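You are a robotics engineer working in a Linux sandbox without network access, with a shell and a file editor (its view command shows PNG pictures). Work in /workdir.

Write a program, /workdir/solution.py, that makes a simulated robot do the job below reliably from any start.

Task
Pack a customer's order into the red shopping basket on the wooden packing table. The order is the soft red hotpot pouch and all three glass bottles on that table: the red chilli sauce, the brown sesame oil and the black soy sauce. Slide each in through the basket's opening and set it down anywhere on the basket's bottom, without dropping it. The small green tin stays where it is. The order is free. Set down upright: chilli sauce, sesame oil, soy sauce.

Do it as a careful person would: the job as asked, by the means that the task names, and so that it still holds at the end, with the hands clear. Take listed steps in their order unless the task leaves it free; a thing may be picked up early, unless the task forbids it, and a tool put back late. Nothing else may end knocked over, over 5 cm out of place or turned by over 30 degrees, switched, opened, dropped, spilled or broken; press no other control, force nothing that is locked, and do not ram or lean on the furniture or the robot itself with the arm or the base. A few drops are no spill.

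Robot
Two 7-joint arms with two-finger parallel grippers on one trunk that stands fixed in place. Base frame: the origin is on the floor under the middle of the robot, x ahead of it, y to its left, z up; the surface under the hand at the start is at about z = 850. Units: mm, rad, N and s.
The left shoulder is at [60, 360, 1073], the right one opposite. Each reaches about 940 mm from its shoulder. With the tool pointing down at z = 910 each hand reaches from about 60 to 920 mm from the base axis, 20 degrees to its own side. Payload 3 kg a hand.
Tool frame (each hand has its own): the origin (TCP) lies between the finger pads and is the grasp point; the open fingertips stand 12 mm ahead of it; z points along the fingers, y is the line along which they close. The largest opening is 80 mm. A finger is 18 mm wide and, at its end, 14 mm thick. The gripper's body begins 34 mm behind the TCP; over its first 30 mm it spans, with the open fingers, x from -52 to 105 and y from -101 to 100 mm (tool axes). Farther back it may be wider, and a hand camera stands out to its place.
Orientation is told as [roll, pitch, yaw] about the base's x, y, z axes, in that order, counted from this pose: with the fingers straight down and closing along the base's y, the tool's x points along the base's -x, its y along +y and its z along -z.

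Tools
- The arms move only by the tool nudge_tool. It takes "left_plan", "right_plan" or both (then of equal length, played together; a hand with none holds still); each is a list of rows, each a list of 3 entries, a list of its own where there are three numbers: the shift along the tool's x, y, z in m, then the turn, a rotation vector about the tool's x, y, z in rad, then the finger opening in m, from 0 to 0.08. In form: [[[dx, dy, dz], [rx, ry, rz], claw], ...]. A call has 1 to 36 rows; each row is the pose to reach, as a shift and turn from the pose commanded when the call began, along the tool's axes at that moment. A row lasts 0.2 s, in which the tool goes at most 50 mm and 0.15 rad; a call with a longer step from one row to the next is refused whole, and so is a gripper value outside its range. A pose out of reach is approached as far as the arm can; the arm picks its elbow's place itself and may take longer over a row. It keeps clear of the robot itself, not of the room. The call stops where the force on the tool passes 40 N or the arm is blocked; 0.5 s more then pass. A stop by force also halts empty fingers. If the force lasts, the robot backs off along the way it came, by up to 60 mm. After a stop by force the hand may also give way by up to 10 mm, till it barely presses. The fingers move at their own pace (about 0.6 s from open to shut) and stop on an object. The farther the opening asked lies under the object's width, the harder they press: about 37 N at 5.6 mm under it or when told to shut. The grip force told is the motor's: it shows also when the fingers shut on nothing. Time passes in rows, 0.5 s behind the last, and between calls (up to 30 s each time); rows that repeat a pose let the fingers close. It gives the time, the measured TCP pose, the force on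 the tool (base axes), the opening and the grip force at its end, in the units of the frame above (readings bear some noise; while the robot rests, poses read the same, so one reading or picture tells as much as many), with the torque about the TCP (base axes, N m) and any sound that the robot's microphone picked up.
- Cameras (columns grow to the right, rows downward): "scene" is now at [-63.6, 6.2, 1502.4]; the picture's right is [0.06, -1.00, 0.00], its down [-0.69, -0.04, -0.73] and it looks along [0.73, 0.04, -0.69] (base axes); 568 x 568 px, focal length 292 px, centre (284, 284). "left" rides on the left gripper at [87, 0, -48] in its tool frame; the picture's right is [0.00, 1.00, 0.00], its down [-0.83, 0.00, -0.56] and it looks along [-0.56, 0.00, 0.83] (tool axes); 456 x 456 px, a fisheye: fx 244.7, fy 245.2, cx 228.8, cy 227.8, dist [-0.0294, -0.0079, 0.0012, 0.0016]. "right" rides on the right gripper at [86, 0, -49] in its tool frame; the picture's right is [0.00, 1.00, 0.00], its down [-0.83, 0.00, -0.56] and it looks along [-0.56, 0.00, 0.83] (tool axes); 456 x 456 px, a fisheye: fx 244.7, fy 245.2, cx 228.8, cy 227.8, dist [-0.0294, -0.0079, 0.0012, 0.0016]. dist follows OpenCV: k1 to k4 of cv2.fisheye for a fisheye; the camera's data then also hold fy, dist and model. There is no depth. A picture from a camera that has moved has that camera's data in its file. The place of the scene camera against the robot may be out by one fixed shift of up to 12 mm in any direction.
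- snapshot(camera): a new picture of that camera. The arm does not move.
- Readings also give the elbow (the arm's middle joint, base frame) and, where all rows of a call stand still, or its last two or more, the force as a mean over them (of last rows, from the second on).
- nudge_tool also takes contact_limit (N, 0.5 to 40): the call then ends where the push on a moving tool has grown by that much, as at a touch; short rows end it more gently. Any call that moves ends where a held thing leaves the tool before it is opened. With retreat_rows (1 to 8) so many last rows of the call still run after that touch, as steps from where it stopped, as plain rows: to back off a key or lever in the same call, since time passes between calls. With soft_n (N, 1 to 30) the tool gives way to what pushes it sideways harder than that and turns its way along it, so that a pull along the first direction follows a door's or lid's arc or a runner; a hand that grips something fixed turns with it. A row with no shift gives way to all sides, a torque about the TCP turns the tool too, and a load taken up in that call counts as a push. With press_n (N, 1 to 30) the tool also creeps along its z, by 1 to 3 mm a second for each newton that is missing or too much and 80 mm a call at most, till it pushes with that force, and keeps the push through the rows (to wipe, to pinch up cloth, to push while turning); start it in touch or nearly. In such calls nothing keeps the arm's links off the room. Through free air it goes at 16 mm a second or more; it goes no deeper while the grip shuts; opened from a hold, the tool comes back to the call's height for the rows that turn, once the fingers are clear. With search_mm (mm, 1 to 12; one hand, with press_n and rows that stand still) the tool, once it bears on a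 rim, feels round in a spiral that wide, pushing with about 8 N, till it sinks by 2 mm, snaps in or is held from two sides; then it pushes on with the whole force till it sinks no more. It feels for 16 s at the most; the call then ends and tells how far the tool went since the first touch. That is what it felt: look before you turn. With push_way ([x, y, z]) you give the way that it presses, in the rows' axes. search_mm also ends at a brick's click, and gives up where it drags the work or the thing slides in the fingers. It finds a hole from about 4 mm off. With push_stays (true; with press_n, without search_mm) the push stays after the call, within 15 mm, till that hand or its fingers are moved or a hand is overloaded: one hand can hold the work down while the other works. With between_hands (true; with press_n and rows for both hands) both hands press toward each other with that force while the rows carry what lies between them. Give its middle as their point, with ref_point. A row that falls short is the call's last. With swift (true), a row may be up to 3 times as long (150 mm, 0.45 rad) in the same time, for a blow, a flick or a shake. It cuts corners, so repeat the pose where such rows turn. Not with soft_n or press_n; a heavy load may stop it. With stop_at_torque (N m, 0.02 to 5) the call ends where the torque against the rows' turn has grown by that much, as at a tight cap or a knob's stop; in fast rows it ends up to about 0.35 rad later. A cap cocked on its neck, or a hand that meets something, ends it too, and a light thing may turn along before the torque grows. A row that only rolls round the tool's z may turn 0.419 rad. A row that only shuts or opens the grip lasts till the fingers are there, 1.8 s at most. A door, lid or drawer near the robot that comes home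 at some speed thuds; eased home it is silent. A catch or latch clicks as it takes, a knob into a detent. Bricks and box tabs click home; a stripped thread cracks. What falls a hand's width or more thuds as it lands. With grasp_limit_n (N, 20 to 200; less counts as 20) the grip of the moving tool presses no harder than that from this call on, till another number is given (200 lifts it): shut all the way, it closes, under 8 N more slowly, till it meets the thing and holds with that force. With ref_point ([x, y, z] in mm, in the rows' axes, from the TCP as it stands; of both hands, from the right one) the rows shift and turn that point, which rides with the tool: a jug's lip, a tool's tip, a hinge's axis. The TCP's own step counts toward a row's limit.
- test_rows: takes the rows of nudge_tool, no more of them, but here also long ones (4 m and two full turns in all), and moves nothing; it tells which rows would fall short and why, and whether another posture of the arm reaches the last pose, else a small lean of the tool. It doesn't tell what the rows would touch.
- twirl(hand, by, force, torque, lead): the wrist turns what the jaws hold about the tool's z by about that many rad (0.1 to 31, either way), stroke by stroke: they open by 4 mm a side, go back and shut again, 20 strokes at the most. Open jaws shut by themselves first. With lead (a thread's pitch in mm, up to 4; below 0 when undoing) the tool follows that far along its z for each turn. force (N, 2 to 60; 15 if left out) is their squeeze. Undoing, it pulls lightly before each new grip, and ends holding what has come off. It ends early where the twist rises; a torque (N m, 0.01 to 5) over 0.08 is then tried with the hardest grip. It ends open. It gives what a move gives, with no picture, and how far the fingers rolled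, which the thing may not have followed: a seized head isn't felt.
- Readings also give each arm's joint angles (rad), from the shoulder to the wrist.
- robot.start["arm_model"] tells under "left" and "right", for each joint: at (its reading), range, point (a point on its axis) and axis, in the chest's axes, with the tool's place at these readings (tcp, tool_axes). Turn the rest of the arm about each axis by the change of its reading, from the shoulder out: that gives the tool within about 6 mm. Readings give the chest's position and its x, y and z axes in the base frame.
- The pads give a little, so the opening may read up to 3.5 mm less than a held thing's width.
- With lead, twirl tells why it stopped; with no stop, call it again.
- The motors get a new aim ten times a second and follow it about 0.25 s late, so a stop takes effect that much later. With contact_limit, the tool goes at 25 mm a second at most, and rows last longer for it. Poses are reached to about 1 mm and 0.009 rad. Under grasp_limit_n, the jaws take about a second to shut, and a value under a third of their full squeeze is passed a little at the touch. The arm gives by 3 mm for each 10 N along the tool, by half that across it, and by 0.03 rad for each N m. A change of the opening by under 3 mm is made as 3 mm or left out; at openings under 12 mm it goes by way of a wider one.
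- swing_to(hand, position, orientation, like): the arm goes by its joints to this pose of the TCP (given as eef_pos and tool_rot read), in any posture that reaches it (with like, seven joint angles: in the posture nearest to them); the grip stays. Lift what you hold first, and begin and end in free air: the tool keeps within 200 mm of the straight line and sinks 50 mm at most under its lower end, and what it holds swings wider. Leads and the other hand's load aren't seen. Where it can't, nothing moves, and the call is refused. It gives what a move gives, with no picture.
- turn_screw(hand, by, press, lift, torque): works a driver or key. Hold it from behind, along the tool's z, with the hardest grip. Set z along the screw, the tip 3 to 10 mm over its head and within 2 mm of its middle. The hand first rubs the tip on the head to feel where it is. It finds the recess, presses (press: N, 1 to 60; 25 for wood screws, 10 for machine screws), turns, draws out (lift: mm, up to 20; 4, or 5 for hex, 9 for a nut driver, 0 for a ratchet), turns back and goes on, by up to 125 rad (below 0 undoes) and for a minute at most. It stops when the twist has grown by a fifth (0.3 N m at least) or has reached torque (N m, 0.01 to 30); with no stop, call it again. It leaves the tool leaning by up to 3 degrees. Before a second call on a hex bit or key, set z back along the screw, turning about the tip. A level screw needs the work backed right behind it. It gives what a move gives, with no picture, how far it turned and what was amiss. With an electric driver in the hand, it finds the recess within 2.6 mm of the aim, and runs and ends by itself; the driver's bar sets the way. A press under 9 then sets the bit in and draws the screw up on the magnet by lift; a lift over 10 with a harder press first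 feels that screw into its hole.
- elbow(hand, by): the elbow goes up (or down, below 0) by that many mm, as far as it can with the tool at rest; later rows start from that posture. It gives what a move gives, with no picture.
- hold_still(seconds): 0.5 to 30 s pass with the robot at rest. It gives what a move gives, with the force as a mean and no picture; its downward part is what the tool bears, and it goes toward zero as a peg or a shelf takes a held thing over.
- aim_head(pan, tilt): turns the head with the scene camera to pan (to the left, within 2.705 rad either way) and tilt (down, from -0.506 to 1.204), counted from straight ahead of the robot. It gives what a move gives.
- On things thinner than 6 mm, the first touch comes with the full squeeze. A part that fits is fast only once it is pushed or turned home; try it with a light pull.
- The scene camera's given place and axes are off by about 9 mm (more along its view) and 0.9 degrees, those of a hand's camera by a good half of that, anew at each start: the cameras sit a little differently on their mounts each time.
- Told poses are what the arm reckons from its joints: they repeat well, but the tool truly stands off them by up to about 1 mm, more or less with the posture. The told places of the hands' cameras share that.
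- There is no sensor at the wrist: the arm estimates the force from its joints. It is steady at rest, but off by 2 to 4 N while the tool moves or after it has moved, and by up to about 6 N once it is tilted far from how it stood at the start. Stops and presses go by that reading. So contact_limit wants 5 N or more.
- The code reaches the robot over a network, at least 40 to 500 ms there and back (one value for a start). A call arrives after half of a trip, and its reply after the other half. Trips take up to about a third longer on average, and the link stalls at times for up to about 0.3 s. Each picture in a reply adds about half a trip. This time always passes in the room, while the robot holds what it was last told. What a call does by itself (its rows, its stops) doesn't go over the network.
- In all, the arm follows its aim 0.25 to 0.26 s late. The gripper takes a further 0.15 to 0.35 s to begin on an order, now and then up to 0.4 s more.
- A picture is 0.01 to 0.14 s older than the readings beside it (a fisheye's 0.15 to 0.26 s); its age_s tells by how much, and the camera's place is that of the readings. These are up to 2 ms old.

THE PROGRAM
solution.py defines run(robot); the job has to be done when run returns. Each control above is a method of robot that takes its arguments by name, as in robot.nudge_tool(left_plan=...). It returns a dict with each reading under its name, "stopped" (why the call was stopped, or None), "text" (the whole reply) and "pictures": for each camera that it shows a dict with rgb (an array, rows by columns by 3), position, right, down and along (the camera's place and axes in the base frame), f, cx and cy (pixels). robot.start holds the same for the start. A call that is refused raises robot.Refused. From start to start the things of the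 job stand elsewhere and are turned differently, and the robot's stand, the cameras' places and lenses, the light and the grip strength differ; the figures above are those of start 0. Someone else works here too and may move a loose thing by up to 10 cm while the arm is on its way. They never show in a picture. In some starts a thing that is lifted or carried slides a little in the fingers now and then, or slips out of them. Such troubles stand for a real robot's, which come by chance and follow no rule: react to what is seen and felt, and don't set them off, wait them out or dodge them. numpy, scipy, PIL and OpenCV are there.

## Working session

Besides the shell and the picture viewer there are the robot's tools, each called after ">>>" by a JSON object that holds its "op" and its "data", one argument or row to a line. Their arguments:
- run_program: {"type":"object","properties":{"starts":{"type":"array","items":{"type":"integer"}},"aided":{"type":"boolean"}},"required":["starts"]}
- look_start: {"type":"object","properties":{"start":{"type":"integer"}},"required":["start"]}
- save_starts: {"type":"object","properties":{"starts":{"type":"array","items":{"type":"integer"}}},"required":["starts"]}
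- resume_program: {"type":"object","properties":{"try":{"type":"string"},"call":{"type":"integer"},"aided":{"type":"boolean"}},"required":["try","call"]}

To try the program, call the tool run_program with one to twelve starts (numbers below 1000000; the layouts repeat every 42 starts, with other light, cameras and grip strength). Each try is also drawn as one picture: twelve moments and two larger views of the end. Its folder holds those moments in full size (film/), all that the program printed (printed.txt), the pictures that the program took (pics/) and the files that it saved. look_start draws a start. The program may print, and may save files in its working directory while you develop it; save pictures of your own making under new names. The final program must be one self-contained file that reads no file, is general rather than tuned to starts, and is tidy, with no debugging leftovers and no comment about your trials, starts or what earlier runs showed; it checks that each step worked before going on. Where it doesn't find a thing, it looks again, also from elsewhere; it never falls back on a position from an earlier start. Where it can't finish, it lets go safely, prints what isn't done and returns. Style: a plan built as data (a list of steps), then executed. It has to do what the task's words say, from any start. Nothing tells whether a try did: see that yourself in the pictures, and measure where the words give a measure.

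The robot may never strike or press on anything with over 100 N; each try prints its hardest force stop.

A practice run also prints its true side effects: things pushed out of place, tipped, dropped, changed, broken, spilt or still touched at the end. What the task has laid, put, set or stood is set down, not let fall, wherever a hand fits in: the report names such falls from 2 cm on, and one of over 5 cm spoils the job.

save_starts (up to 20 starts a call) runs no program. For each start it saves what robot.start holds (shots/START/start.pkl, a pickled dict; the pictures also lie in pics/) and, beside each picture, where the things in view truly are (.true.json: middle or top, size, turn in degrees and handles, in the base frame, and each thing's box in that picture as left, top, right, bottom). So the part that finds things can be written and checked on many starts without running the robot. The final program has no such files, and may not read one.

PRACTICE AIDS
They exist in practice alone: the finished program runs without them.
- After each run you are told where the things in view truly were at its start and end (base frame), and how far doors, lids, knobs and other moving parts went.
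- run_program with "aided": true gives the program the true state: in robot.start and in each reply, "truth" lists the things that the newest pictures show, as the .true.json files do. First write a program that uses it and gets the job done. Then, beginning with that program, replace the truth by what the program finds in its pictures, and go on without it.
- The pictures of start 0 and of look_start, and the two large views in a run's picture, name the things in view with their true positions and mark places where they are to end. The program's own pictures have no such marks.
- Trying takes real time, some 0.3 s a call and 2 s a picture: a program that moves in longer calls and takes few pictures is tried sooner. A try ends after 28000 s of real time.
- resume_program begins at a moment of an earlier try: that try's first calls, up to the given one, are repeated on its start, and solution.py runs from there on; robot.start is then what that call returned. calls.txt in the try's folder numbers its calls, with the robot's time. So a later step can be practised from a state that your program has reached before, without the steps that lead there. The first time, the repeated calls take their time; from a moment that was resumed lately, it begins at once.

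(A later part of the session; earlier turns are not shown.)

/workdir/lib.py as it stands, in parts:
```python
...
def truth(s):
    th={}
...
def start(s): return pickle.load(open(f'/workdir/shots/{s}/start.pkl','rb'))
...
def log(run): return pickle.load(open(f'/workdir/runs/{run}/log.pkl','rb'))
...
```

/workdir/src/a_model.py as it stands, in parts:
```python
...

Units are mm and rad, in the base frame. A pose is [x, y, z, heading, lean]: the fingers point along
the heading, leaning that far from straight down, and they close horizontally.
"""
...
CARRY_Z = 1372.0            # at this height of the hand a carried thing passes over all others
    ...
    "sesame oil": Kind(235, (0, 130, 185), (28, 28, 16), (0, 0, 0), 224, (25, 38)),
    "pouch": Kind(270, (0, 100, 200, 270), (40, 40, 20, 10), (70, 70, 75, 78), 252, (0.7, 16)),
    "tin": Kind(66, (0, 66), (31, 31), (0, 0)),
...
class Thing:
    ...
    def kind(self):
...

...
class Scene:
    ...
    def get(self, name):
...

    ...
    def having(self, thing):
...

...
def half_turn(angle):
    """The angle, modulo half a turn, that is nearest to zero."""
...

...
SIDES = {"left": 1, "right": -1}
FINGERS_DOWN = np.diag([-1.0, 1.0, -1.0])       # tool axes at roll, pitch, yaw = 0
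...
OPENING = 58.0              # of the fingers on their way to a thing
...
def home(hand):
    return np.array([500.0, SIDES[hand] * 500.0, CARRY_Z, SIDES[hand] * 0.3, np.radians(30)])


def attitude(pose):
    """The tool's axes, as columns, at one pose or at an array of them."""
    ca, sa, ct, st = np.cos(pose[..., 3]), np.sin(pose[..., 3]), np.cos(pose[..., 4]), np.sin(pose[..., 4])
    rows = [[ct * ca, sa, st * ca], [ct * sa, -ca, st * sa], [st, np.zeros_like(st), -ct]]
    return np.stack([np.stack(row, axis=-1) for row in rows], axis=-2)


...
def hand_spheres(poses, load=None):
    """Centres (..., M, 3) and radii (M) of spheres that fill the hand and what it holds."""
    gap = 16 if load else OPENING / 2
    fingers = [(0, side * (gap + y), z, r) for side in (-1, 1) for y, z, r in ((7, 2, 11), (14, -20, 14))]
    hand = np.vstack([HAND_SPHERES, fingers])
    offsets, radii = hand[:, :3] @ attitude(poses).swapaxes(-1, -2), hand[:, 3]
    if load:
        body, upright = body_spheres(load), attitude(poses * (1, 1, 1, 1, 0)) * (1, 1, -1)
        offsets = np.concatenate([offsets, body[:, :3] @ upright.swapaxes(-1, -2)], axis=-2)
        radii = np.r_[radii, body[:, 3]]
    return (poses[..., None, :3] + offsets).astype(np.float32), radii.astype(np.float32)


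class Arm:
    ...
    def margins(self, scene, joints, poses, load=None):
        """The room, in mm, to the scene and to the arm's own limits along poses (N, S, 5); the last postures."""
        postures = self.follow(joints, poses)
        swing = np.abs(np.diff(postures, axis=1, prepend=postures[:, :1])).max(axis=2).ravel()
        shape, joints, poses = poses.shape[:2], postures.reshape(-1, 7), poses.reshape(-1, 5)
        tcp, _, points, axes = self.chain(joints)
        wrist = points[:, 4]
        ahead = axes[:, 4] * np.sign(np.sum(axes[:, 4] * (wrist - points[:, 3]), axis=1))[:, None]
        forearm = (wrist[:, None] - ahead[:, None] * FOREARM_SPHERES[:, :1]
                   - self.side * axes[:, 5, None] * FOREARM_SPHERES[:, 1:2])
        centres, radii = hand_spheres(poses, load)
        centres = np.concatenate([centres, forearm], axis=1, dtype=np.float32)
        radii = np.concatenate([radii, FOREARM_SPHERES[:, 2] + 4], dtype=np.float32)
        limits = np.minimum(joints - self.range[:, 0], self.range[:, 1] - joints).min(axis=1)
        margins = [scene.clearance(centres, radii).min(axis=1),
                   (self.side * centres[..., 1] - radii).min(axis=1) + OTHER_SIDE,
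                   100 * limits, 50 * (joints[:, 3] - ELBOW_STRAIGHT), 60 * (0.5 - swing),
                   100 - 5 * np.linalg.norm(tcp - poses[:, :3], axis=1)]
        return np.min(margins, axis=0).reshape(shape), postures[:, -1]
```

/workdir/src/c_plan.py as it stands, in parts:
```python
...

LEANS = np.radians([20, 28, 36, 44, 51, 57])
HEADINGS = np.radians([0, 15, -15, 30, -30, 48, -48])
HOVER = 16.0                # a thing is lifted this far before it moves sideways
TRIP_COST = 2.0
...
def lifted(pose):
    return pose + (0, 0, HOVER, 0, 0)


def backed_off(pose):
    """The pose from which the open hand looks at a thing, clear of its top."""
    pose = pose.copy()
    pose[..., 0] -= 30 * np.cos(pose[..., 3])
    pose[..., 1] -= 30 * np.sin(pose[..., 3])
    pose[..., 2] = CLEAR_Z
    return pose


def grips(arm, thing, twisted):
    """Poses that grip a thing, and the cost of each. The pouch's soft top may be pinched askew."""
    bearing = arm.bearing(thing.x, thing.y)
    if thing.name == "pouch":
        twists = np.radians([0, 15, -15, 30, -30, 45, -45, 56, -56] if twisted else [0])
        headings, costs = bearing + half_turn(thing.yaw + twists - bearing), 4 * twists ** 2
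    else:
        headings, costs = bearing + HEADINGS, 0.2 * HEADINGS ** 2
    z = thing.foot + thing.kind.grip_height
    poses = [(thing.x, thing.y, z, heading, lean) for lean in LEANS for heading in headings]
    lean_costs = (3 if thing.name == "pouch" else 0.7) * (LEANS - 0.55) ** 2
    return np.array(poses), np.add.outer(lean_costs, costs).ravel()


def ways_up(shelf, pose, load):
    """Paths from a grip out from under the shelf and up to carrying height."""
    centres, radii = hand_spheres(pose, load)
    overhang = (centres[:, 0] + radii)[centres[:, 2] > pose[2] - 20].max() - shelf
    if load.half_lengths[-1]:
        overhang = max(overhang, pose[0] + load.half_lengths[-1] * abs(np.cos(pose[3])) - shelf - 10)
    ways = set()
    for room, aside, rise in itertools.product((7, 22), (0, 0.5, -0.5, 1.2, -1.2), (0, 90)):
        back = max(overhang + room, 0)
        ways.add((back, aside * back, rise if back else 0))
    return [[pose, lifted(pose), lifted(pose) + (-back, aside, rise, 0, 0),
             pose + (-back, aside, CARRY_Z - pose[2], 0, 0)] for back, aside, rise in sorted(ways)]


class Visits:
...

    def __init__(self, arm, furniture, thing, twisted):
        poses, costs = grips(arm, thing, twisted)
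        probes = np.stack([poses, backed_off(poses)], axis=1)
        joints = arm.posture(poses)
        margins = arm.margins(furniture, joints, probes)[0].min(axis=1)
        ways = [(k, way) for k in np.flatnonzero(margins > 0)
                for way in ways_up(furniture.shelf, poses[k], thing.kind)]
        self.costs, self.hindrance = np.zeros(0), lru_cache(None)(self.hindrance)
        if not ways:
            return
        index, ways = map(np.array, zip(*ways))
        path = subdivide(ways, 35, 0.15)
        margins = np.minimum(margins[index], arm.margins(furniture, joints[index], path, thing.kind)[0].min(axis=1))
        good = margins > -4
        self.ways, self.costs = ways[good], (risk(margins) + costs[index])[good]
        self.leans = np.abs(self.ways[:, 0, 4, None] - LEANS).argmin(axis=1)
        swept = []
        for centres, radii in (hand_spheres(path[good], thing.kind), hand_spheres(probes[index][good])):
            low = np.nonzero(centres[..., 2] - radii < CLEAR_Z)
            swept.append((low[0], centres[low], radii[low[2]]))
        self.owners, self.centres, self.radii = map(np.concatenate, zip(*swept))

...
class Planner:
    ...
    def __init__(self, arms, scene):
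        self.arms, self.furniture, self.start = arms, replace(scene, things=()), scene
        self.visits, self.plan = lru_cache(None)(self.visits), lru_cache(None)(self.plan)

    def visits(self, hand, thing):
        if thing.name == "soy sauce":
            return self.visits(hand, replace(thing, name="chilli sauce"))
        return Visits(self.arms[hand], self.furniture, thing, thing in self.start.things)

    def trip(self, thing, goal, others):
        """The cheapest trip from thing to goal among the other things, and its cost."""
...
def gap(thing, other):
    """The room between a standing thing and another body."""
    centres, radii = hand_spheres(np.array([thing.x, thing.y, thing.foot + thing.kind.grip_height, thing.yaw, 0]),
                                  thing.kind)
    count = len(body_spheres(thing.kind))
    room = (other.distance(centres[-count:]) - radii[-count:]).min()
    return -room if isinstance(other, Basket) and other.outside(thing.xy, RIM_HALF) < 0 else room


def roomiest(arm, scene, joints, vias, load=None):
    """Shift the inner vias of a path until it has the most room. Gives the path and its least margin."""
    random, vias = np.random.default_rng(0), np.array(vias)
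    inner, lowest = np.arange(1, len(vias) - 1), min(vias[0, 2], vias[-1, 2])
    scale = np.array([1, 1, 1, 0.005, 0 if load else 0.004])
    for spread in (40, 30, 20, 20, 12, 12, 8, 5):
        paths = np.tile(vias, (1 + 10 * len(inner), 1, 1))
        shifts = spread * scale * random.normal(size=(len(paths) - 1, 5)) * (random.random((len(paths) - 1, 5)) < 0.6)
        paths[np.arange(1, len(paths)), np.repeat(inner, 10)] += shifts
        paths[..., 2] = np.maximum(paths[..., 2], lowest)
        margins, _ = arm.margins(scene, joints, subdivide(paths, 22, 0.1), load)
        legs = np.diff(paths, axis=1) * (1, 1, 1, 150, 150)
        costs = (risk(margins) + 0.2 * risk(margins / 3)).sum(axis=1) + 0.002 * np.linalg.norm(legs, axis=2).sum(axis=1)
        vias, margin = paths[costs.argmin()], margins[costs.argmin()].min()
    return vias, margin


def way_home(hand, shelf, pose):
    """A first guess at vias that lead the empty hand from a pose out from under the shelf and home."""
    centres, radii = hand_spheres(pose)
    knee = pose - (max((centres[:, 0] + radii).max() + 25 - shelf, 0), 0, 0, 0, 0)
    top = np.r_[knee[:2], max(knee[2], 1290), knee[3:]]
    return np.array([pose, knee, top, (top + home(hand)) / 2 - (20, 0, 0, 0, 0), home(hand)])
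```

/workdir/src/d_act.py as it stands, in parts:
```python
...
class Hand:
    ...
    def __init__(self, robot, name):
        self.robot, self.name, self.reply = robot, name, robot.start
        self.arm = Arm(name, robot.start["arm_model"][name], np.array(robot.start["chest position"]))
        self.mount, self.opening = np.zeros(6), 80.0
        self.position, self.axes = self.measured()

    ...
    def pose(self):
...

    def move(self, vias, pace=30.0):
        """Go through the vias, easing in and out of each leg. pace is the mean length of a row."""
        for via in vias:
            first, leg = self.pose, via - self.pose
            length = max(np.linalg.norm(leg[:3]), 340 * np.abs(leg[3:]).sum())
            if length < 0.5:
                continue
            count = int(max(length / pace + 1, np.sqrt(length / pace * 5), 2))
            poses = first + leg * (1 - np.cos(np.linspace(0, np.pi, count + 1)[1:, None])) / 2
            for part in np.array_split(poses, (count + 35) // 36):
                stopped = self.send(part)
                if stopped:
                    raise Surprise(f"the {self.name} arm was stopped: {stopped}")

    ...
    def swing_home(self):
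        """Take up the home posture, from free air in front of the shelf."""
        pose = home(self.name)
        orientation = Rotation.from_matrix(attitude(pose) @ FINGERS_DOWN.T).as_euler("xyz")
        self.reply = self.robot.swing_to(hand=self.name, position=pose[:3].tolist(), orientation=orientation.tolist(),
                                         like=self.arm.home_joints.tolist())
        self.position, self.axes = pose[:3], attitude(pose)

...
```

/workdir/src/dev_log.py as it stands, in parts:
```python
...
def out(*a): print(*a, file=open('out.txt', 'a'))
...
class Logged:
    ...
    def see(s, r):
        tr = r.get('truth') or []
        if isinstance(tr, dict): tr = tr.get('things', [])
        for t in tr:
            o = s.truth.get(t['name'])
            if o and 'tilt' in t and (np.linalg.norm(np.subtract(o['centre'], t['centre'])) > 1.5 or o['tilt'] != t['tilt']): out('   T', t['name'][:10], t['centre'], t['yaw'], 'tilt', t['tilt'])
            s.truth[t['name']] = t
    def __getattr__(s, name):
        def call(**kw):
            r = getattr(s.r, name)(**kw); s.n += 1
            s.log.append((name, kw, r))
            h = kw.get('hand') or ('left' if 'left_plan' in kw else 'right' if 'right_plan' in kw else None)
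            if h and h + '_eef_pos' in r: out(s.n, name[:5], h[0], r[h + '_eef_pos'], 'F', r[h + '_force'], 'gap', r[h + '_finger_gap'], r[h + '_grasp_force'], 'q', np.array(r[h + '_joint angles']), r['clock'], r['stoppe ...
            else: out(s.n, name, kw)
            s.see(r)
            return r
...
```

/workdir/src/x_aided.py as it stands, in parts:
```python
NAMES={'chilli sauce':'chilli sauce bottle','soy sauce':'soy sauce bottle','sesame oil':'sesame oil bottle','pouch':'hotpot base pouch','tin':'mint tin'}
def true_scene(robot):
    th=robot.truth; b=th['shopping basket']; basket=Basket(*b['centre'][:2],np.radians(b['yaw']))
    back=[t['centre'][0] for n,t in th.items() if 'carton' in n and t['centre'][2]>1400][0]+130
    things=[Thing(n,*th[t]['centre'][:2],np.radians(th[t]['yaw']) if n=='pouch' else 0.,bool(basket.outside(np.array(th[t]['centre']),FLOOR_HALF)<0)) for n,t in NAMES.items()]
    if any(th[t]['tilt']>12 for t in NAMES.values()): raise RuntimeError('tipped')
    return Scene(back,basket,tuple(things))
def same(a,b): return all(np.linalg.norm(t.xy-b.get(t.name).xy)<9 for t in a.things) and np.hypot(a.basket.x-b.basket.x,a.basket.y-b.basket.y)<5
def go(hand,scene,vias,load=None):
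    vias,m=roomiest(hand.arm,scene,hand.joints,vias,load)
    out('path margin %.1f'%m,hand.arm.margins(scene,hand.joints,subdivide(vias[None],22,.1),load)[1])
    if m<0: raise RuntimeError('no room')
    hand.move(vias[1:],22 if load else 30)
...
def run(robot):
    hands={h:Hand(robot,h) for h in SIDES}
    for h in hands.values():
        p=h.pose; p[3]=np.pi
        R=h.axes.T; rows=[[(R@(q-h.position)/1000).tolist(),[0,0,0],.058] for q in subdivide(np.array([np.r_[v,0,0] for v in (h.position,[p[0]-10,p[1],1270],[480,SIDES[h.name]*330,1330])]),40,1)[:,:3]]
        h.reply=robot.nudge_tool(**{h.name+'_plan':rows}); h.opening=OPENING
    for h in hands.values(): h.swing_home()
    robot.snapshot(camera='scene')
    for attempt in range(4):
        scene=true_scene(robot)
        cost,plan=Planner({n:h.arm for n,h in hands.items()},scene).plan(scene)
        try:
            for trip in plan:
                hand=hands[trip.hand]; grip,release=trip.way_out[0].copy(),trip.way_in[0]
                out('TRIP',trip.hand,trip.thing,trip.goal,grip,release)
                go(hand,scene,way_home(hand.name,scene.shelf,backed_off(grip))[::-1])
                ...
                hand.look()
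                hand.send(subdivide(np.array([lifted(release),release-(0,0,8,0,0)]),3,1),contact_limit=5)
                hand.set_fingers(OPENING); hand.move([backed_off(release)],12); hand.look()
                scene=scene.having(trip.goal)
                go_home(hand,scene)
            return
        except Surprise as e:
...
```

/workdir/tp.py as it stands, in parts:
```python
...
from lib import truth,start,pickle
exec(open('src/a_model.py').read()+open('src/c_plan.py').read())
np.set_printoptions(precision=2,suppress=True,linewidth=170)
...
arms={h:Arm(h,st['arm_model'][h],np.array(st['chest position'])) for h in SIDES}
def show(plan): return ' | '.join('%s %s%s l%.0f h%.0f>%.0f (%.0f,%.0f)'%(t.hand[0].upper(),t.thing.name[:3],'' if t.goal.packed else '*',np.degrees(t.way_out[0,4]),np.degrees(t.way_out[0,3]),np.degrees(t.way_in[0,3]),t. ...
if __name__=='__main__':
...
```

View /workdir/v/a.png

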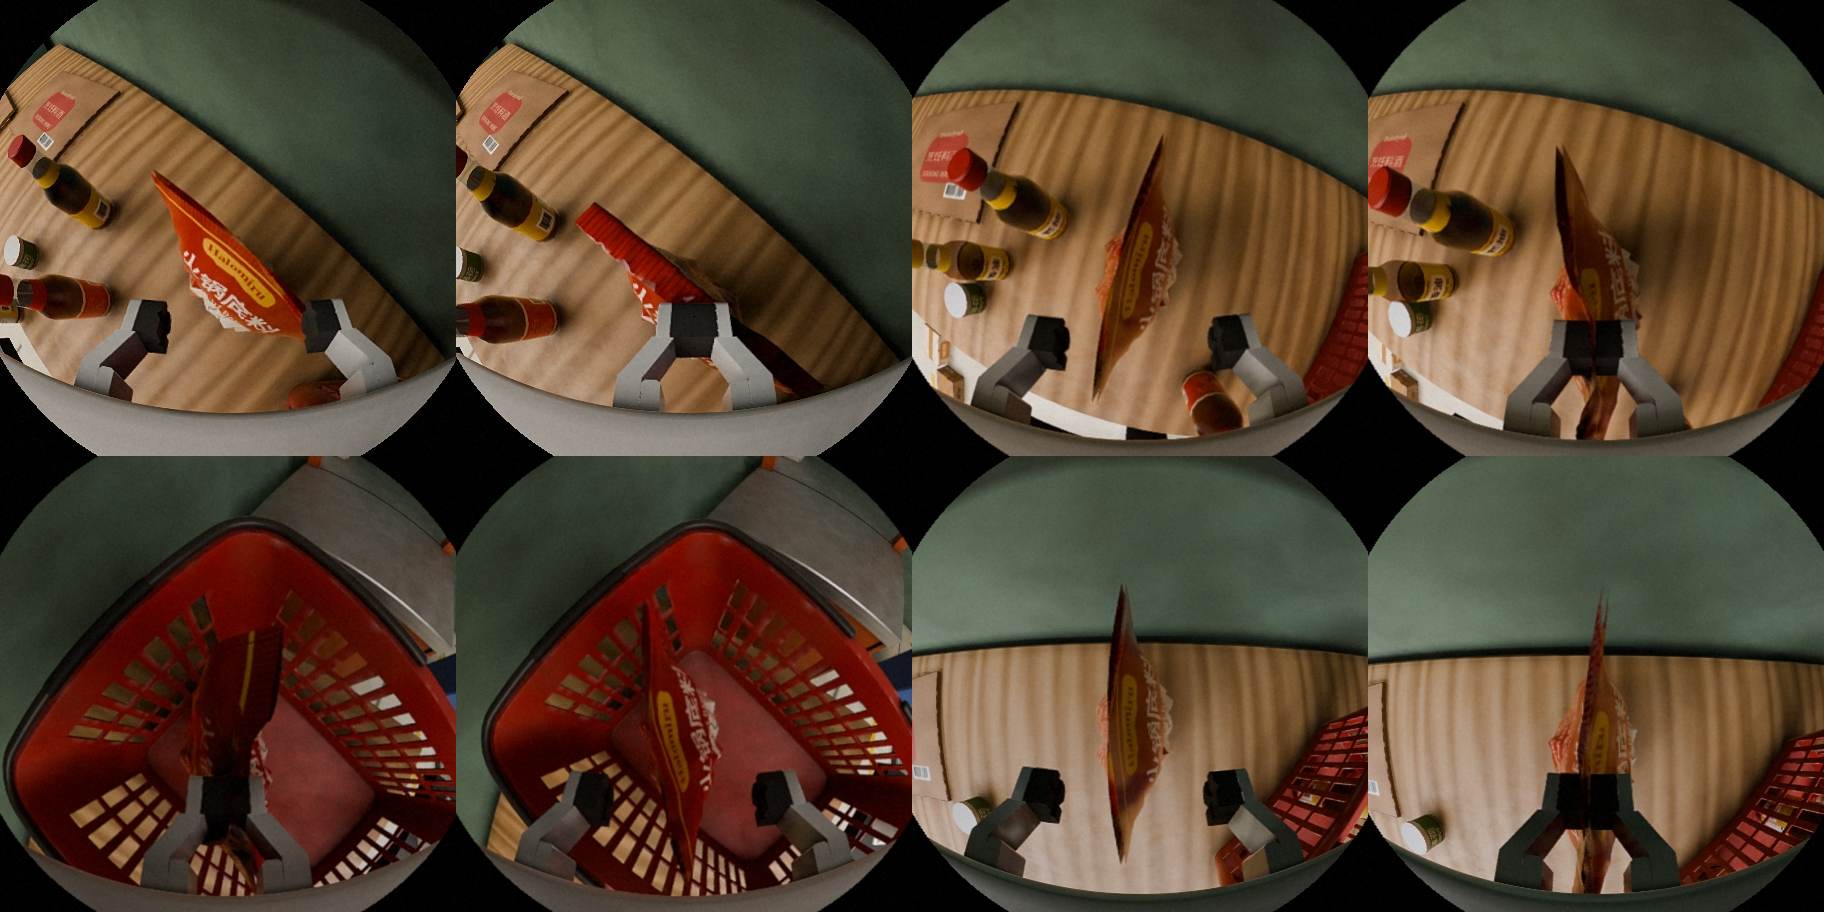

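```bash
cd /workdir && python3 - <<'E'
s=open('src/a_model.py').read()
s=s.replace('''A pose is [x, y, z, heading, lean]: the fingers point along
the heading, leaning that far from straight down, and they close horizontally.''','''A pose is [x, y, z, heading, lean, roll]: the fingers point
along the heading, leaning that far from straight down, and close horizontally unless they are rolled.''')
s=s.replace('(70, 70, 75, 78), 252, (0.7, 16))','(70, 70, 75, 78), 244, (0.7, 16))')
s=s.replace('SIDES[hand] * 0.3, np.radians(30)])','SIDES[hand] * 0.3, np.radians(30), 0.0])')
s=s.replace('''    ca, sa, ct, st = np.cos(pose[..., 3]), np.sin(pose[..., 3]), np.cos(pose[..., 4]), np.sin(pose[..., 4])
    rows = [[ct * ca, sa, st * ca], [ct * sa, -ca, st * sa], [st, np.zeros_like(st), -ct]]
    return np.stack([np.stack(row, axis=-1) for row in rows], axis=-2)
''','''    (ch, cl, cr), (sh, sl, sr) = (np.moveaxis(wave(pose[..., 3:]), -1, 0) for wave in (np.cos, np.sin))
    entries = [ch * cl + sh * sr * sl, sh * cr, ch * sl - sh * sr * cl,
               sh * cl - ch * sr * sl, -ch * cr, sh * sl + ch * sr * cl,
               cr * sl, -sr, -cr * cl]
    return np.stack(entries, axis=-1).reshape(pose.shape[:-1] + (3, 3))


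def shifted(pose, dx=0.0, dy=0.0, dz=0.0):
    return pose + (dx, dy, dz, 0, 0, 0)
''')
s=s.replace('attitude(poses * (1, 1, 1, 1, 0)) * (1, 1, -1)','attitude(poses * (1, 1, 1, 1, 0, 0)) * (1, 1, -1)')
s=s.replace('poses.reshape(-1, 5)','poses.reshape(-1, 6)').replace('K, 5)','K, 6)').replace('S, 5)','S, 6)').replace('(N, 5)','(N, 6)')
open('src/a_model.py','w').write(s)

s=open('src/c_plan.py').read()
s=s.replace('np.radians([20, 28, 36, 44, 51, 57])','np.radians([5, 20, 28, 36, 44, 51, 57])')
s=s.replace('pose + (0, 0, HOVER, 0, 0)','shifted(pose, dz=HOVER)')
s=s.replace('''    pose[..., 0] -= 30 * np.cos(pose[..., 3])
    pose[..., 1] -= 30 * np.sin(pose[..., 3])
''','''    pose[..., :2] -= 40 * attitude(pose)[..., :2, 2]
''')
i=s.index('def grips'); j=s.index('def ways_up')
s=s[:i]+'''def grips(arm, thing):
    """Poses that grip a thing, and the cost of each. The pouch's soft top lets the hand roll aside."""
    bearing = arm.bearing(thing.x, thing.y)
    if thing.name == "pouch":
        askew = half_turn(thing.yaw - bearing)
        turns = [turn for turn in (askew, askew - np.pi * np.sign(askew)) if abs(turn) < 2.3]
        angles = [(turn, lean, -np.sign(turn) * roll) for turn in turns for lean in LEANS for roll in ROLLS
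                  if np.cos(lean) * np.cos(roll) > 0.5]
        weights = (0.1, 3.0, 4.0)
    else:
        angles, weights = [(turn, lean, 0) for turn in HEADINGS for lean in LEANS[1:]], (0.2, 0.7, 0)
    place = (thing.x, thing.y, thing.foot + thing.kind.grip_height, bearing, 0, 0)
    return np.c_[np.zeros((len(angles), 3)), angles] + place, (np.array(angles) - (0, 0.5, 0)) ** 2 @ weights


'''+s[j:]
s=s.replace('HOVER = 16.0','ROLLS = np.radians([0, 18, 33, 46])\nHOVER = 16.0')
s=s.replace('''    return [[pose, lifted(pose), lifted(pose) + (-back, aside, rise, 0, 0),
             pose + (-back, aside, CARRY_Z - pose[2], 0, 0)] for back, aside, rise in sorted(ways)]''','''    return [[pose, lifted(pose), shifted(pose, -back, aside, HOVER + rise),
             shifted(pose, -back, aside, CARRY_Z - pose[2])] for back, aside, rise in sorted(ways)]''')
s=s.replace('furniture, thing, twisted)','furniture, thing)').replace('grips(arm, thing, twisted)','grips(arm, thing)').replace(', thing, thing in self.start.things)',', thing)')
s=s.replace('self.arms, self.furniture, self.start = arms, replace(scene, things=()), scene','self.arms, self.furniture = arms, replace(scene, things=())')
s=s.replace('thing.yaw, 0]),','thing.yaw, 0, 0]),')
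s=s.replace('0.005, 0 if load else 0.004])','0.005, 0 if load else 0.004, 0])').replace('size=(len(paths) - 1, 5)','size=(len(paths) - 1, 6)').replace('(len(paths) - 1, 5))','(len(paths) - 1, 6))').replace('(1, 1, 1, 150, 150)','(1, 1, 1, 150, 150, 150)')
s=s.replace('pose - (max((centres[:, 0] + radii).max() + 25 - shelf, 0), 0, 0, 0, 0)','shifted(pose, dx=min(shelf - 25 - (centres[:, 0] + radii).max(), 0))').replace('(top + home(hand)) / 2 - (20, 0, 0, 0, 0)','shifted((top + home(hand)) / 2, dx=-20)')
open('src/c_plan.py','w').write(s)

s=open('src/d_act.py').read()
i=s.index('        self.position, self.axes = self.measured()'); j=s.index('    def move(')
s=s[:i]+'''        self.pose = self.measured()

    def reading(self, key):
        return np.array(self.reply[f"{self.name}_{key}"], float)

    def measured(self):
        axes = Rotation.from_euler("xyz", self.reading("tool_rot")).as_matrix() @ FINGERS_DOWN
        return np.r_[self.reading("eef_pos"), np.arctan2(axes[0, 1], -axes[1, 1]),
                     np.arctan2(axes[2, 0], -axes[2, 2]), np.arcsin(-axes[2, 1])]

    @property
    def joints(self):
        return self.reading("joint angles")

    def send(self, poses, **options):
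        """Play poses as rows. Tells why the call was stopped, or None."""
        axes = attitude(self.pose)
        shifts = (poses[:, :3] - self.pose[:3]) @ axes / 1000
        turns = Rotation.from_matrix(axes.T @ attitude(poses)).as_rotvec()
        rows = [[shift.tolist(), turn.tolist(), self.opening / 1000] for shift, turn in zip(shifts, turns)]
        self.reply = self.robot.nudge_tool(**{f"{self.name}_plan": rows}, **options)
        self.pose, stopped = poses[-1], self.reply["stopped"]
        if stopped or np.linalg.norm(self.reading("eef_pos") - self.pose[:3]) > 8:
            self.pose = self.measured()
            return stopped or "short of its aim"
        return None

'''+s[j:]
s=s.replace('self.position, self.axes = pose[:3], attitude(pose)','self.pose = pose')
open('src/d_act.py','w').write(s)

s=open('src/x_aided.py').read()
s=s.replace("np.radians(th[t]['yaw']) if n=='pouch' else 0.","pyaw(robot) if n=='pouch' else 0.").replace("th[t]['tilt']>12","th[t].get('tilt',0)>12")
s=s.replace("def true_scene","""def pyaw(robot):
    t=robot.truth[NAMES['pouch']]
    return np.radians(t['yaw']) if 'yaw' in t else PY[0]
PY=[0.]
def true_scene""")
i=s.index("        p=h.pose; p[3]"); j=s.index("    for h in hands.values(): h.swing_home()")
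s=s[:i]+"""        p=h.pose; h.opening=OPENING; h.move([np.r_[p[0]-10,p[1],1270,p[3:]],np.r_[480,SIDES[h.name]*330,1330,p[3:]]])
"""+s[j:]
s=s.replace("release-(0,0,8,0,0)","shifted(release,dz=-8)").replace("        cost,plan=","        PY[0]=scene.get('pouch').yaw; cost,plan=").replace("                scene=scene.having(trip.goal)\n","                scene=scene.having(trip.goal)\n                if trip.goal.name=='pouch': PY[0]=trip.goal.yaw\n").replace("<9 for t","<(20 if t.name=='pouch' else 9) for t")
s=s.replace("out('TRIP',trip.hand,trip.thing,trip.goal,grip,release)","out('TRIP',trip.hand,trip.thing.name,grip,release)")
open('src/x_aided.py','w').write(s)
s=open('src/dev_log.py').read()
s=s.replace("""            if o and 'tilt' in t and (np.linalg.norm(np.subtract(o['centre'], t['centre'])) > 1.5 or o['tilt'] != t['tilt']): out('   T', t['name'][:10], t['centre'], t['yaw'], 'tilt', t['tilt'])""","""            if o and 'centre' in t and (np.linalg.norm(np.subtract(o['centre'], t['centre'])) > 1.5 or o.get('tilt') != t.get('tilt')): out('   T', t['name'][:10], t['centre'], t.get('yaw'), 'tilt', t.get('tilt'), t.get('top_z', ''))""")
open('src/dev_log.py','w').write(s)
s=open('tp.py').read()
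s=s.replace("h%.0f>%.0f (","h%.0f>%.0f r%.0f>%.0f (").replace("np.degrees(t.way_in[0,3]),","np.degrees(t.way_in[0,3]),np.degrees(t.way_out[0,5]),np.degrees(t.way_in[0,5]),").replace("for t in plan)","for t in plan).replace(' r0>0','').replace(' r-0>-0','')")
open('tp.py','w').write(s)
E
python3 - <<'E'
exec(open('/workdir/src/a_model.py').read())
p=np.array([0,0,0,.7,.4,.3]); A=attitude(p); B=Rotation.from_euler('ZX',[.7,.3]).as_matrix()@attitude(np.array([0,0,0,0,.4,0]))
print(np.abs(A-B).max(), attitude(np.array([0,0,0,np.pi/2,0,-.5]))[:,2])
E
(timeout 500 python3 tp.py 0 7 13 14 25 > p0.txt &  timeout 500 python3 tp.py 1 2 4 5 12 > p1.txt; wait); cat p0.txt p1.txt
```

```text
2.220446049250313e-16 [ 4.79425539e-01 -2.93563476e-17 -8.77582562e-01]
0 cost 19.2 7s L chi* l28 h-10>-27 (640,70) | R chi l36 h37>9 (843,-240) | L ses* l20 h5>-27 (640,70) | R ses l28 h37>-9 (778,-287) | L soy* l28 h1>-34 (640,-30) | R soy l28 h30>14 (712,-196) | L pou* l28 h88>0 r-33>0 (640,-30) | R pou l28 h-0>-9 (639,-319)
7 cost 14.9 9s R chi l28 h39>-7 (773,-253) | L pou* l28 h88>0 r-18>0 (640,-30) | R pou l28 h-0>-32 (748,-395) | L ses* l28 h17>-40 (530,-30) | R ses l20 h20>-7 (663,-279) | L soy l44 h-1>-44 (645,-201)
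13 cost 11.5 7s R ses l20 h51>-10 (646,-304) | R chi l20 h45>3 (572,-335) | L pou l44 h91>-22 r-33>-18 (746,-201) | L soy l36 h-7>-37 (529,-232)
14 cost 9.6 10s L soy l28 h9>-25 (752,42) | R ses l36 h55>26 (734,-36) | L chi l28 h-3>-27 (642,68) | L pou l28 h89>-58 (649,-152)
25 cost 73.9 4s L chi l44 h-8>-27 (861,-50) | L ses l44 h3>-35 (749,-130) | L soy l44 h3>-31 (749,-50)
1 cost 9.9 6s R chi l36 h49>5 (733,-300) | L soy l44 h4>-37 (756,-165) | L ses l28 h28>-35 (643,-52) | L pou l44 h0>-45 (598,-153)
2 cost 10.5 7s R chi l28 h44>-2 (737,-386) | L soy l44 h2>-48 (609,-239) | R pou l36 h2>-14 r18>0 (545,-329) | L ses l28 h25>-51 (531,-220)
4 cost 15.5 7s R chi l28 h32>-4 (761,-411) | L pou* l51 h1>0 (640,-30) | R pou l28 h-0>-77 (651,-396) | L soy l51 h8>-58 (725,-255) | L ses l36 h-12>-31 (597,-203)
5 cost 11.5 8s R chi l28 h44>12 (776,-209) | L soy l44 h-13>-49 (786,-130) | R pou l44 h1>-52 r18>0 (705,-333) | L ses l36 h48>-53 (675,-116)
12 cost 15.0 7s R chi l28 h37>4 (585,-325) | R pou l44 h2>-44 r33>0 (787,-197) | L ses* l28 h20>-27 (640,70) | R ses l28 h37>1 (721,-346) | L soy* l36 h-8>-34 (640,-30) | R soy l28 h30>-19 (666,-403)
```

```bash
cd /workdir && cat src/a_model.py src/b_see.py src/c_plan.py src/d_act.py src/x_aided.py src/dev_log.py > solution.py; python3 -c "import solution; print('ok')"; ls runs | tail -5
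```

```text
ok
007_start9
008_start0
008_start1
008_start2
008_start3
```

>>> {"op": "run_program", "data": {
  "starts": [0,13,12,7,4],
  "aided": true
}}

```text
start 0: the program ran to its end; ended at 391 s after 194 calls; force stops 0; side effects: none; picture: runs/009_start0/film.png
truly, at the start (base frame, mm): chilli sauce bottle middle [661.0, 257.0, 975.0], turned -90.0 degrees; basket top [713.0, -265.0, 854.0], turned -144.0 degrees; sesame oil bottle middle [452.0, 391.0, 968.0], turned 90.0 degrees; hotpot base pouch middle [843.0, 110.0, 985.0], turned -92.0 degrees; soy sauce bottle middle [765.0, 375.0, 975.0], turned 176.0 degrees; shopping basket right handle middle [583.0, -361.0, 1084.0], turned to 90.0 degrees (shut 90.0, open -12.0); shopping basket middle [713.0, -265.0, 965.0], turned -144.0 degrees; shopping basket left handle middle [844.0, -171.0, 1084.0], turned to 90.0 degrees (shut 90.0, open -12.0); mint tin middle [570.0, 452.0, 883.0], turned 0.0 degrees; small dark soy carton middle [900.0, -200.0, 1470.0], turned -91.0 degrees; small noodle carton middle [900.0, 360.0, 1470.0], turned -86.0 degrees
truly, at the end (base frame, mm): chilli sauce bottle middle [844.0, -241.0, 979.0], turned -135.0 degrees; sesame oil bottle middle [778.0, -286.0, 971.0], turned 13.0 degrees; hotpot base pouch middle [640.0, -325.0, 989.0]; soy sauce bottle middle [712.0, -194.0, 979.0], turned 126.0 degrees; shopping basket right handle middle [583.0, -361.0, 1084.0], turned to 90.0 degrees (shut 90.0, open -12.0); small noodle carton middle [900.0, 360.0, 1470.0], turned -86.0 degrees; small cooking wine carton middle [900.0, 640.0, 1470.0], turned -89.0 degrees
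truly, parts that move: shopping basket right handle turns from 90 (shut) to -12 (open) degrees: 90 at the start, 90 to 90 on the way, 90 at the end; shopping basket left handle turns from 90 (shut) to -12 (open) degrees: 90 at the start, 90 to 90 on the way, 90 at the end; packing table third bay top drawer slides from 0 (shut) to 336 (open) mm: 0 at the start, 0 to 0 on the way, 0 at the end

start 13: the program ran to its end; ended at 203 s after 100 calls; force stops 0; side effects: none; picture: runs/009_start13/film.png
truly, at the start (base frame, mm): chilli sauce bottle middle [520.0, 95.0, 975.0], turned 0.0 degrees; basket top [661.0, -237.0, 854.0], turned 23.0 degrees; sesame oil bottle middle [433.0, 103.0, 968.0], turned -94.0 degrees; hotpot base pouch middle [783.0, 196.0, 985.0], turned -89.0 degrees; soy sauce bottle middle [612.0, 289.0, 975.0], turned 179.0 degrees; shopping basket left handle middle [512.0, -300.0, 1084.0], turned to 90.0 degrees (shut 90.0, open -12.0); shopping basket middle [661.0, -237.0, 965.0], turned 23.0 degrees; shopping basket right handle middle [809.0, -172.0, 1084.0], turned to 90.0 degrees (shut 90.0, open -12.0); mint tin middle [520.0, 395.0, 883.0], turned 0.0 degrees; small noodle carton middle [850.0, 310.0, 1470.0], turned -86.0 degrees; packing table third bay top drawer middle [546.0, -171.0, 706.0], slid to 0.0 (shut 0.0, open 336.0); small dark soy carton middle [850.0, -250.0, 1470.0], turned -91.0 degrees
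truly, at the end (base frame, mm): chilli sauce bottle middle [570.0, -335.0, 979.0], turned -42.0 degrees; basket top [661.0, -237.0, 854.0], turned 23.0 degrees; sesame oil bottle middle [645.0, -304.0, 971.0], turned -155.0 degrees; hotpot base pouch middle [743.0, -208.0, 987.0]; soy sauce bottle middle [529.0, -233.0, 979.0], turned 150.0 degrees; shopping basket left handle middle [512.0, -300.0, 1084.0], turned to 90.0 degrees (shut 90.0, open -12.0); small cooking wine carton middle [850.0, 590.0, 1470.0], turned -89.0 degrees; small noodle carton middle [850.0, 310.0, 1470.0], turned -86.0 degrees; small dark soy carton middle [850.0, -250.0, 1470.0], turned -91.0 degrees
truly, parts that move: shopping basket left handle turns from 90 (shut) to -12 (open) degrees: 90 at the start, 90 to 90 on the way, 90 at the end; shopping basket right handle turns from 90 (shut) to -12 (open) degrees: 90 at the start, 90 to 90 on the way, 90 at the end; packing table third bay top drawer slides from 0 (shut) to 336 (open) mm: 0 at the start, 0 to 0 on the way, 0 at the end

start 12: the program ran to its end; ended at 245 s after 145 calls; force stops 0; side effects: none; picture: runs/009_start12/film.png
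truly, at the start (base frame, mm): chilli sauce bottle middle [605.0, 44.0, 975.0], turned -90.0 degrees; basket top [709.0, -278.0, 854.0], turned 46.0 degrees; sesame oil bottle middle [621.0, 414.0, 968.0], turned 7.0 degrees; hotpot base pouch middle [685.0, 203.0, 985.0], turned 2.0 degrees; soy sauce bottle middle [819.0, 248.0, 975.0], turned -112.0 degrees; shopping basket left handle middle [595.0, -393.0, 1084.0], turned to 90.0 degrees (shut 90.0, open -12.0); shopping basket right handle middle [821.0, -161.0, 1084.0], turned to 90.0 degrees (shut 90.0, open -12.0); mint tin middle [533.0, 400.0, 883.0], turned 0.0 degrees; shopping basket middle [709.0, -278.0, 965.0], turned 46.0 degrees; small dark soy carton middle [900.0, -300.0, 1470.0], turned -91.0 degrees; small vinegar carton middle [900.0, -20.0, 1470.0], turned -91.0 degrees
truly, at the end (base frame, mm): chilli sauce bottle middle [583.0, -325.0, 979.0], turned -122.0 degrees; basket top [709.0, -278.0, 854.0], turned 46.0 degrees; sesame oil bottle middle [722.0, -349.0, 971.0], turned -74.0 degrees; hotpot base pouch middle [774.0, -196.0, 988.0]; soy sauce bottle middle [665.0, -403.0, 979.0], turned 174.0 degrees; shopping basket left handle middle [595.0, -393.0, 1084.0], turned to 90.0 degrees (shut 90.0, open -12.0); small cooking wine carton middle [900.0, 540.0, 1470.0], turned -89.0 degrees
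truly, parts that move: shopping basket left handle turns from 90 (shut) to -12 (open) degrees: 90 at the start, 90 to 90 on the way, 90 at the end; shopping basket right handle turns from 90 (shut) to -12 (open) degrees: 90 at the start, 90 to 90 on the way, 90 at the end; packing table third bay top drawer slides from 0 (shut) to 336 (open) mm: 0 at the start, 0 to 0 on the way, 0 at the end

start 7: the program ran to its end; ended at 252 s after 148 calls; force stops 0; side effects: none; picture: runs/009_start7/film.png
truly, at the start (base frame, mm): chilli sauce bottle middle [570.0, 53.0, 975.0], turned 0.0 degrees; basket top [727.0, -305.0, 854.0], turned 103.0 degrees; sesame oil bottle middle [655.0, 376.0, 968.0], turned 4.0 degrees; hotpot base pouch middle [690.0, 132.0, 985.0], turned 88.0 degrees; soy sauce bottle middle [806.0, 342.0, 975.0], turned -12.0 degrees; shopping basket right handle middle [690.0, -148.0, 1084.0], turned to 90.0 degrees (shut 90.0, open -12.0); shopping basket middle [727.0, -305.0, 965.0], turned 103.0 degrees; shopping basket left handle middle [762.0, -463.0, 1084.0], turned to 90.0 degrees (shut 90.0, open -12.0); mint tin middle [570.0, 353.0, 883.0], turned 0.0 degrees
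truly, at the end (base frame, mm): chilli sauce bottle middle [774.0, -254.0, 979.0], turned -45.0 degrees; basket top [727.0, -305.0, 854.0], turned 103.0 degrees; sesame oil bottle middle [664.0, -281.0, 971.0], turned -79.0 degrees; hotpot base pouch middle [750.0, -386.0, 988.0]; soy sauce bottle middle [647.0, -203.0, 979.0], turned -54.0 degrees; shopping basket left handle middle [762.0, -463.0, 1084.0], turned to 90.0 degrees (shut 90.0, open -12.0); small cooking wine carton middle [900.0, 590.0, 1470.0], turned -89.0 degrees
truly, parts that move: shopping basket right handle turns from 90 (shut) to -12 (open) degrees: 90 at the start, 90 to 90 on the way, 90 at the end; shopping basket left handle turns from 90 (shut) to -12 (open) degrees: 90 at the start, 90 to 90 on the way, 90 at the end; packing table third bay top drawer slides from 0 (shut) to 336 (open) mm: 0 at the start, 0 to 0 on the way, 0 at the end

start 4: the program ran to its end; ended at 300 s after 141 calls; force stops 0; side effects: none; picture: runs/009_start4/film.png
truly, at the start (base frame, mm): chilli sauce bottle middle [771.0, 84.0, 975.0], turned -89.0 degrees; basket top [679.0, -307.0, 854.0], turned -77.0 degrees; sesame oil bottle middle [799.0, 197.0, 968.0], turned -87.0 degrees; hotpot base pouch middle [950.0, 148.0, 985.0], turned 1.0 degrees; soy sauce bottle middle [943.0, 250.0, 975.0], turned -177.0 degrees; shopping basket left handle middle [643.0, -149.0, 1084.0], turned to 90.0 degrees (shut 90.0, open -12.0); shopping basket middle [679.0, -307.0, 965.0], turned -77.0 degrees; shopping basket right handle middle [717.0, -464.0, 1084.0], turned to 90.0 degrees (shut 90.0, open -12.0); mint tin middle [719.0, 450.0, 883.0], turned 0.0 degrees; small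 noodle carton middle [900.0, 310.0, 1470.0], turned -86.0 degrees; small vinegar carton middle [900.0, 30.0, 1470.0], turned -91.0 degrees; small dark soy carton middle [900.0, -250.0, 1470.0], turned -91.0 degrees
truly, at the end (base frame, mm): chilli sauce bottle middle [759.0, -412.0, 979.0], turned -125.0 degrees; basket top [679.0, -307.0, 854.0], turned -77.0 degrees; sesame oil bottle middle [599.0, -203.0, 971.0], turned -106.0 degrees; hotpot base pouch middle [655.0, -381.0, 988.0]; soy sauce bottle middle [724.0, -256.0, 979.0], turned 117.0 degrees; shopping basket right handle middle [717.0, -464.0, 1084.0], turned to 90.0 degrees (shut 90.0, open -12.0); small cooking wine carton middle [900.0, 590.0, 1470.0], turned -89.0 degrees
truly, parts that move: shopping basket left handle turns from 90 (shut) to -12 (open) degrees: 90 at the start, 90 to 90 on the way, 90 at the end; shopping basket right handle turns from 90 (shut) to -12 (open) degrees: 90 at the start, 90 to 90 on the way, 90 at the end; packing table third bay top drawer slides from 0 (shut) to 336 (open) mm: 0 at the start, 0 to 0 on the way, 0 at the end
moved
```

```bash
cd /workdir && cat > sm.py <<'E'
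import sys
from lib import *
np.set_printoptions(precision=1,suppress=True,linewidth=170)
N=['chilli sauce bottle','soy sauce bottle','sesame oil bottle','hotpot base pouch','mint tin','shopping basket']
for run in sys.argv[1:]:
    st,L=log(run); print('==',run, 'margins',[float(l.split()[2]) for l in open(f'runs/{run}/out.txt') if l.startswith('path margin') and float(l.split()[2])<12])
    T={t['name']:t for t in st.get('truth',[])}; held=None; line=''
    for i,(n,k,r) in enumerate(L):
        h='left' if 'left_plan' in k else 'right' if 'right_plan' in k else None
        tr={t['name']:t for t in r.get('truth',[])}
        if h:
            p=np.array(r[h+'_eef_pos']); shut=k[h+'_plan'][-1][2]==0
            if shut and not held:
                held=min((x for x in N[:4] if x in T),key=lambda x:np.linalg.norm(np.array(T[x]['centre'][:2])-p[:2])); line='%d %s %s F%.0f:'%(i+1,h[0],held[:5],r[h+'_grasp_force']); last=None
            if shut and held in tr:
                o=np.array(tr[held]['centre'])-p
                if last is None or np.linalg.norm(o-last)>3: line+=' [%d](%.0f,%.0f,%.0f)t%s g%.1f'%(i+1,*o,tr[held].get('tilt',''),r[h+'_finger_gap']); last=o
            if r['stopped'] and 'changed by' not in r['stopped']: print('  STOP',i+1,r['stopped'][:110])
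            if 'contact_limit' in k: line+=' down z%.0f %s'%(p[2],'touch' if r['stopped'] else 'NOTOUCH')
        for x in N:
            if x in tr and x in T and x!=held and np.linalg.norm(np.subtract(tr[x]['centre'],T[x]['centre']))>4: print('  MOVED',i+1,x,T[x]['centre'],T[x].get('yaw'),tr[x]['centre'],tr[x].get('yaw'),tr[x].get('tilt'),r.get('clock'))
        T.update(tr)
        if h and held and not shut: print(line); held=None
E
python3 sm.py 008_start1 008_start2 008_start3 009_start{0,13,12,7,4}
```

```text
== 008_start1 margins []
11 r chill F23: [11](0,0,-112)t0 g32.0 down z1092 touch
34 l soy s F22: [34](0,-1,-112)t0 g31.0 down z1091 touch
58 l sesam F23: [58](-0,0,-106)t0 g30.2 down z1078 touch
  MOVED 81 hotpot base pouch [890.0, 150.0, 985.0] 0.0 [892.0, 154.0, 984.0] None None 174.7
82 l hotpo F23: [82](2,-1,-118)t g1.8 [83](1,-2,-123)t g1.5 [85](-3,-2,-128)t g1.2 [86](-5,-2,-130)t g1.5 [88](-9,7,-133)t g1.0 [89](-4,-0,-131)t g1.0 [90](4,-2,-132)t g0.5 [92](6,0,-126)t g1.0 down z1114 touch
== 008_start2 margins []
12 r hotpo F44: [12](1,0,-119)t g1.5 [13](2,-1,-130)t g0.9 [15](0,4,-128)t g0.0 [16](-4,-3,-128)t g0.0 [18](2,2,-129)t g0.0 [22](-1,2,-123)t g0.0 down z1112 touch
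== 008_start3 margins []
12 l soy s F26: [12](0,-0,-112)t0 g30.2 down z1092 touch
35 l sesam F26: [35](-1,-0,-105)t0 g30.5 down z1077 touch
59 r chill F26: [59](0,-0,-110)t0 g31.6 down z1089 touch
82 r hotpo F26: [82](-1,1,-117)t g1.7 [83](0,-2,-122)t g1.7 [85](3,2,-122)t g1.7 [89](2,-2,-123)t g1.4 [92](2,-9,-115)t g1.7 down z1103 touch
== 009_start0 margins []
13 l chill F37: [13](0,0,-112)t0 g31.7 down z1087 touch
35 r chill F37: [35](1,0,-111)t0 g31.4 down z1089 touch
59 l sesam F37: [59](-1,0,-107)t0 g32.0 down z1075 touch
82 r sesam F36: [82](-0,0,-107)t0 g29.4 down z1079 touch
107 l soy s F37: [107](-1,-0,-113)t0 g32.0 down z1088 touch
129 r soy s F37: [129](1,0,-114)t0 g29.8 down z1093 touch
153 l hotpo F37: [153](4,3,-111)t g1.9 [154](11,13,-114)t g1.6 [156](7,-6,-110)t g1.6 [157](6,-12,-109)t g1.0 [158](1,-8,-113)t g1.0 [159](-3,-0,-116)t g1.0 [160](4,-1,-114)t g0.6 [162](-2,-5,-110)t g1.0 down z1095 touch
177 r hotpo F37: [177](0,2,-110)t g1.6 [178](1,1,-113)t g1.6 [180](5,5,-113)t g1.6 [181](2,3,-119)t g0.6 [182](-5,1,-125)t g0.0 [187](-2,-0,-120)t g0.0 down z1108 touch
== 009_start13 margins []
13 r sesam F42: [13](0,0,-106)t0 g31.4 down z1078 touch
36 r chill F42: [36](-1,-1,-111)t0 g31.9 down z1090 touch
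  MOVED 58 hotpot base pouch [783.0, 196.0, 985.0] -89.0 [787.0, 196.0, 984.0] None None 120.0
59 l hotpo F42: [59](4,1,-110)t g1.7 [60](6,5,-116)t g1.7 [62](2,4,-114)t g0.7 [63](8,2,-114)t g0.7 [64](0,-1,-118)t g1.0 [65](7,-2,-122)t g0.0 [66](12,-2,-115)t g0.0 [67](-0,-5,-121)t g0.0 [69](0,-5,-114)t g1.0 down z1102 touch
83 l soy s F42: [83](0,-0,-112)t0 g31.7 down z1091 touch
== 009_start12 margins []
13 r chill F19: [13](0,-0,-112)t0 g31.5 down z1092 touch
  MOVED 35 hotpot base pouch [685.0, 203.0, 985.0] 2.0 [685.0, 207.0, 984.0] None None 67.3
36 r hotpo F20: [36](-0,3,-112)t g1.9 [37](7,8,-118)t g1.7 [39](6,2,-122)t g1.3 [40](6,6,-124)t g1.5 [41](7,0,-126)t g1.5 [42](4,-6,-127)t g1.5 [43](2,-3,-128)t g1.5 [44](-4,-3,-124)t g1.5 [46](-2,1,-110)t g1.7 down z1096 touch
  MOVED 48 hotpot base pouch [778.0, -206.0, 989.0] None [772.0, -200.0, 989.0] None None 93.6
  MOVED 49 hotpot base pouch [772.0, -200.0, 989.0] None [775.0, -192.0, 988.0] None None None
  MOVED 50 hotpot base pouch [775.0, -192.0, 988.0] None [773.0, -196.0, 988.0] None None 95.1
60 l sesam F20: [60](1,0,-106)t0 g31.1 down z1074 touch
81 r sesam F20: [81](0,0,-104)t0 g31.3 down z1076 touch
105 l soy s F20: [105](-0,0,-112)t0 g31.1 down z1087 touch
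127 r soy s F20: [127](-1,-1,-112)t0 g31.3 down z1090 touch
== 009_start7 margins []
13 r chill F35: [13](1,-0,-112)t0 g31.6 down z1091 touch
36 l hotpo F33: [36](5,0,-108)t g1.6 [39](8,6,-111)t g1.6 [40](9,1,-111)t g1.6 [41](3,-0,-112)t g0.9 [42](-1,0,-112)t g1.2 [45](0,1,-107)t g1.2 down z1092 touch
60 r hotpo F36: [60](2,-4,-110)t g1.6 [61](5,0,-112)t g1.6 [63](8,1,-110)t g1.2 [64](10,0,-108)t g0.6 [65](3,-5,-108)t g1.6 [66](7,-2,-109)t g1.6 [67](5,-4,-110)t g1.6 [68](-2,0,-112)t g1.6 [70](-2,1,-105)t g0.9 down z1094 touch
83 l sesam F36: [83](1,-1,-105)t0 g31.0 down z1073 touch
105 r sesam F36: [105](0,-0,-106)t0 g30.4 down z1078 touch
130 l soy s F36: [130](2,-0,-111)t0 g31.3 down z1090 touch
== 009_start4 margins [9.8]
14 r chill F38: [14](0,0,-112)t0 g31.0 down z1091 touch
38 l hotpo F38: [38](1,-3,-110)t g1.5 [39](4,-1,-111)t g1.1 [42](11,1,-110)t g0.0 [43](11,-4,-110)t g0.0 [44](11,9,-109)t g0.0 [45](8,1,-112)t g0.0 [47](13,3,-108)t g0.0 down z1095 touch
75 l soy s F39: [75](0,0,-112)t0 g31.8 down z1091 touch
99 r hotpo F38: [99](2,-2,-108)t g1.6 [100](-5,0,-110)t g1.6 [102](2,-2,-111)t g1.1 [103](-0,-0,-110)t g1.1 [108](-1,1,-106)t g1.1 down z1096 touch
123 l sesam F38: [123](0,-0,-106)t0 g30.8 down z1078 touch
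```

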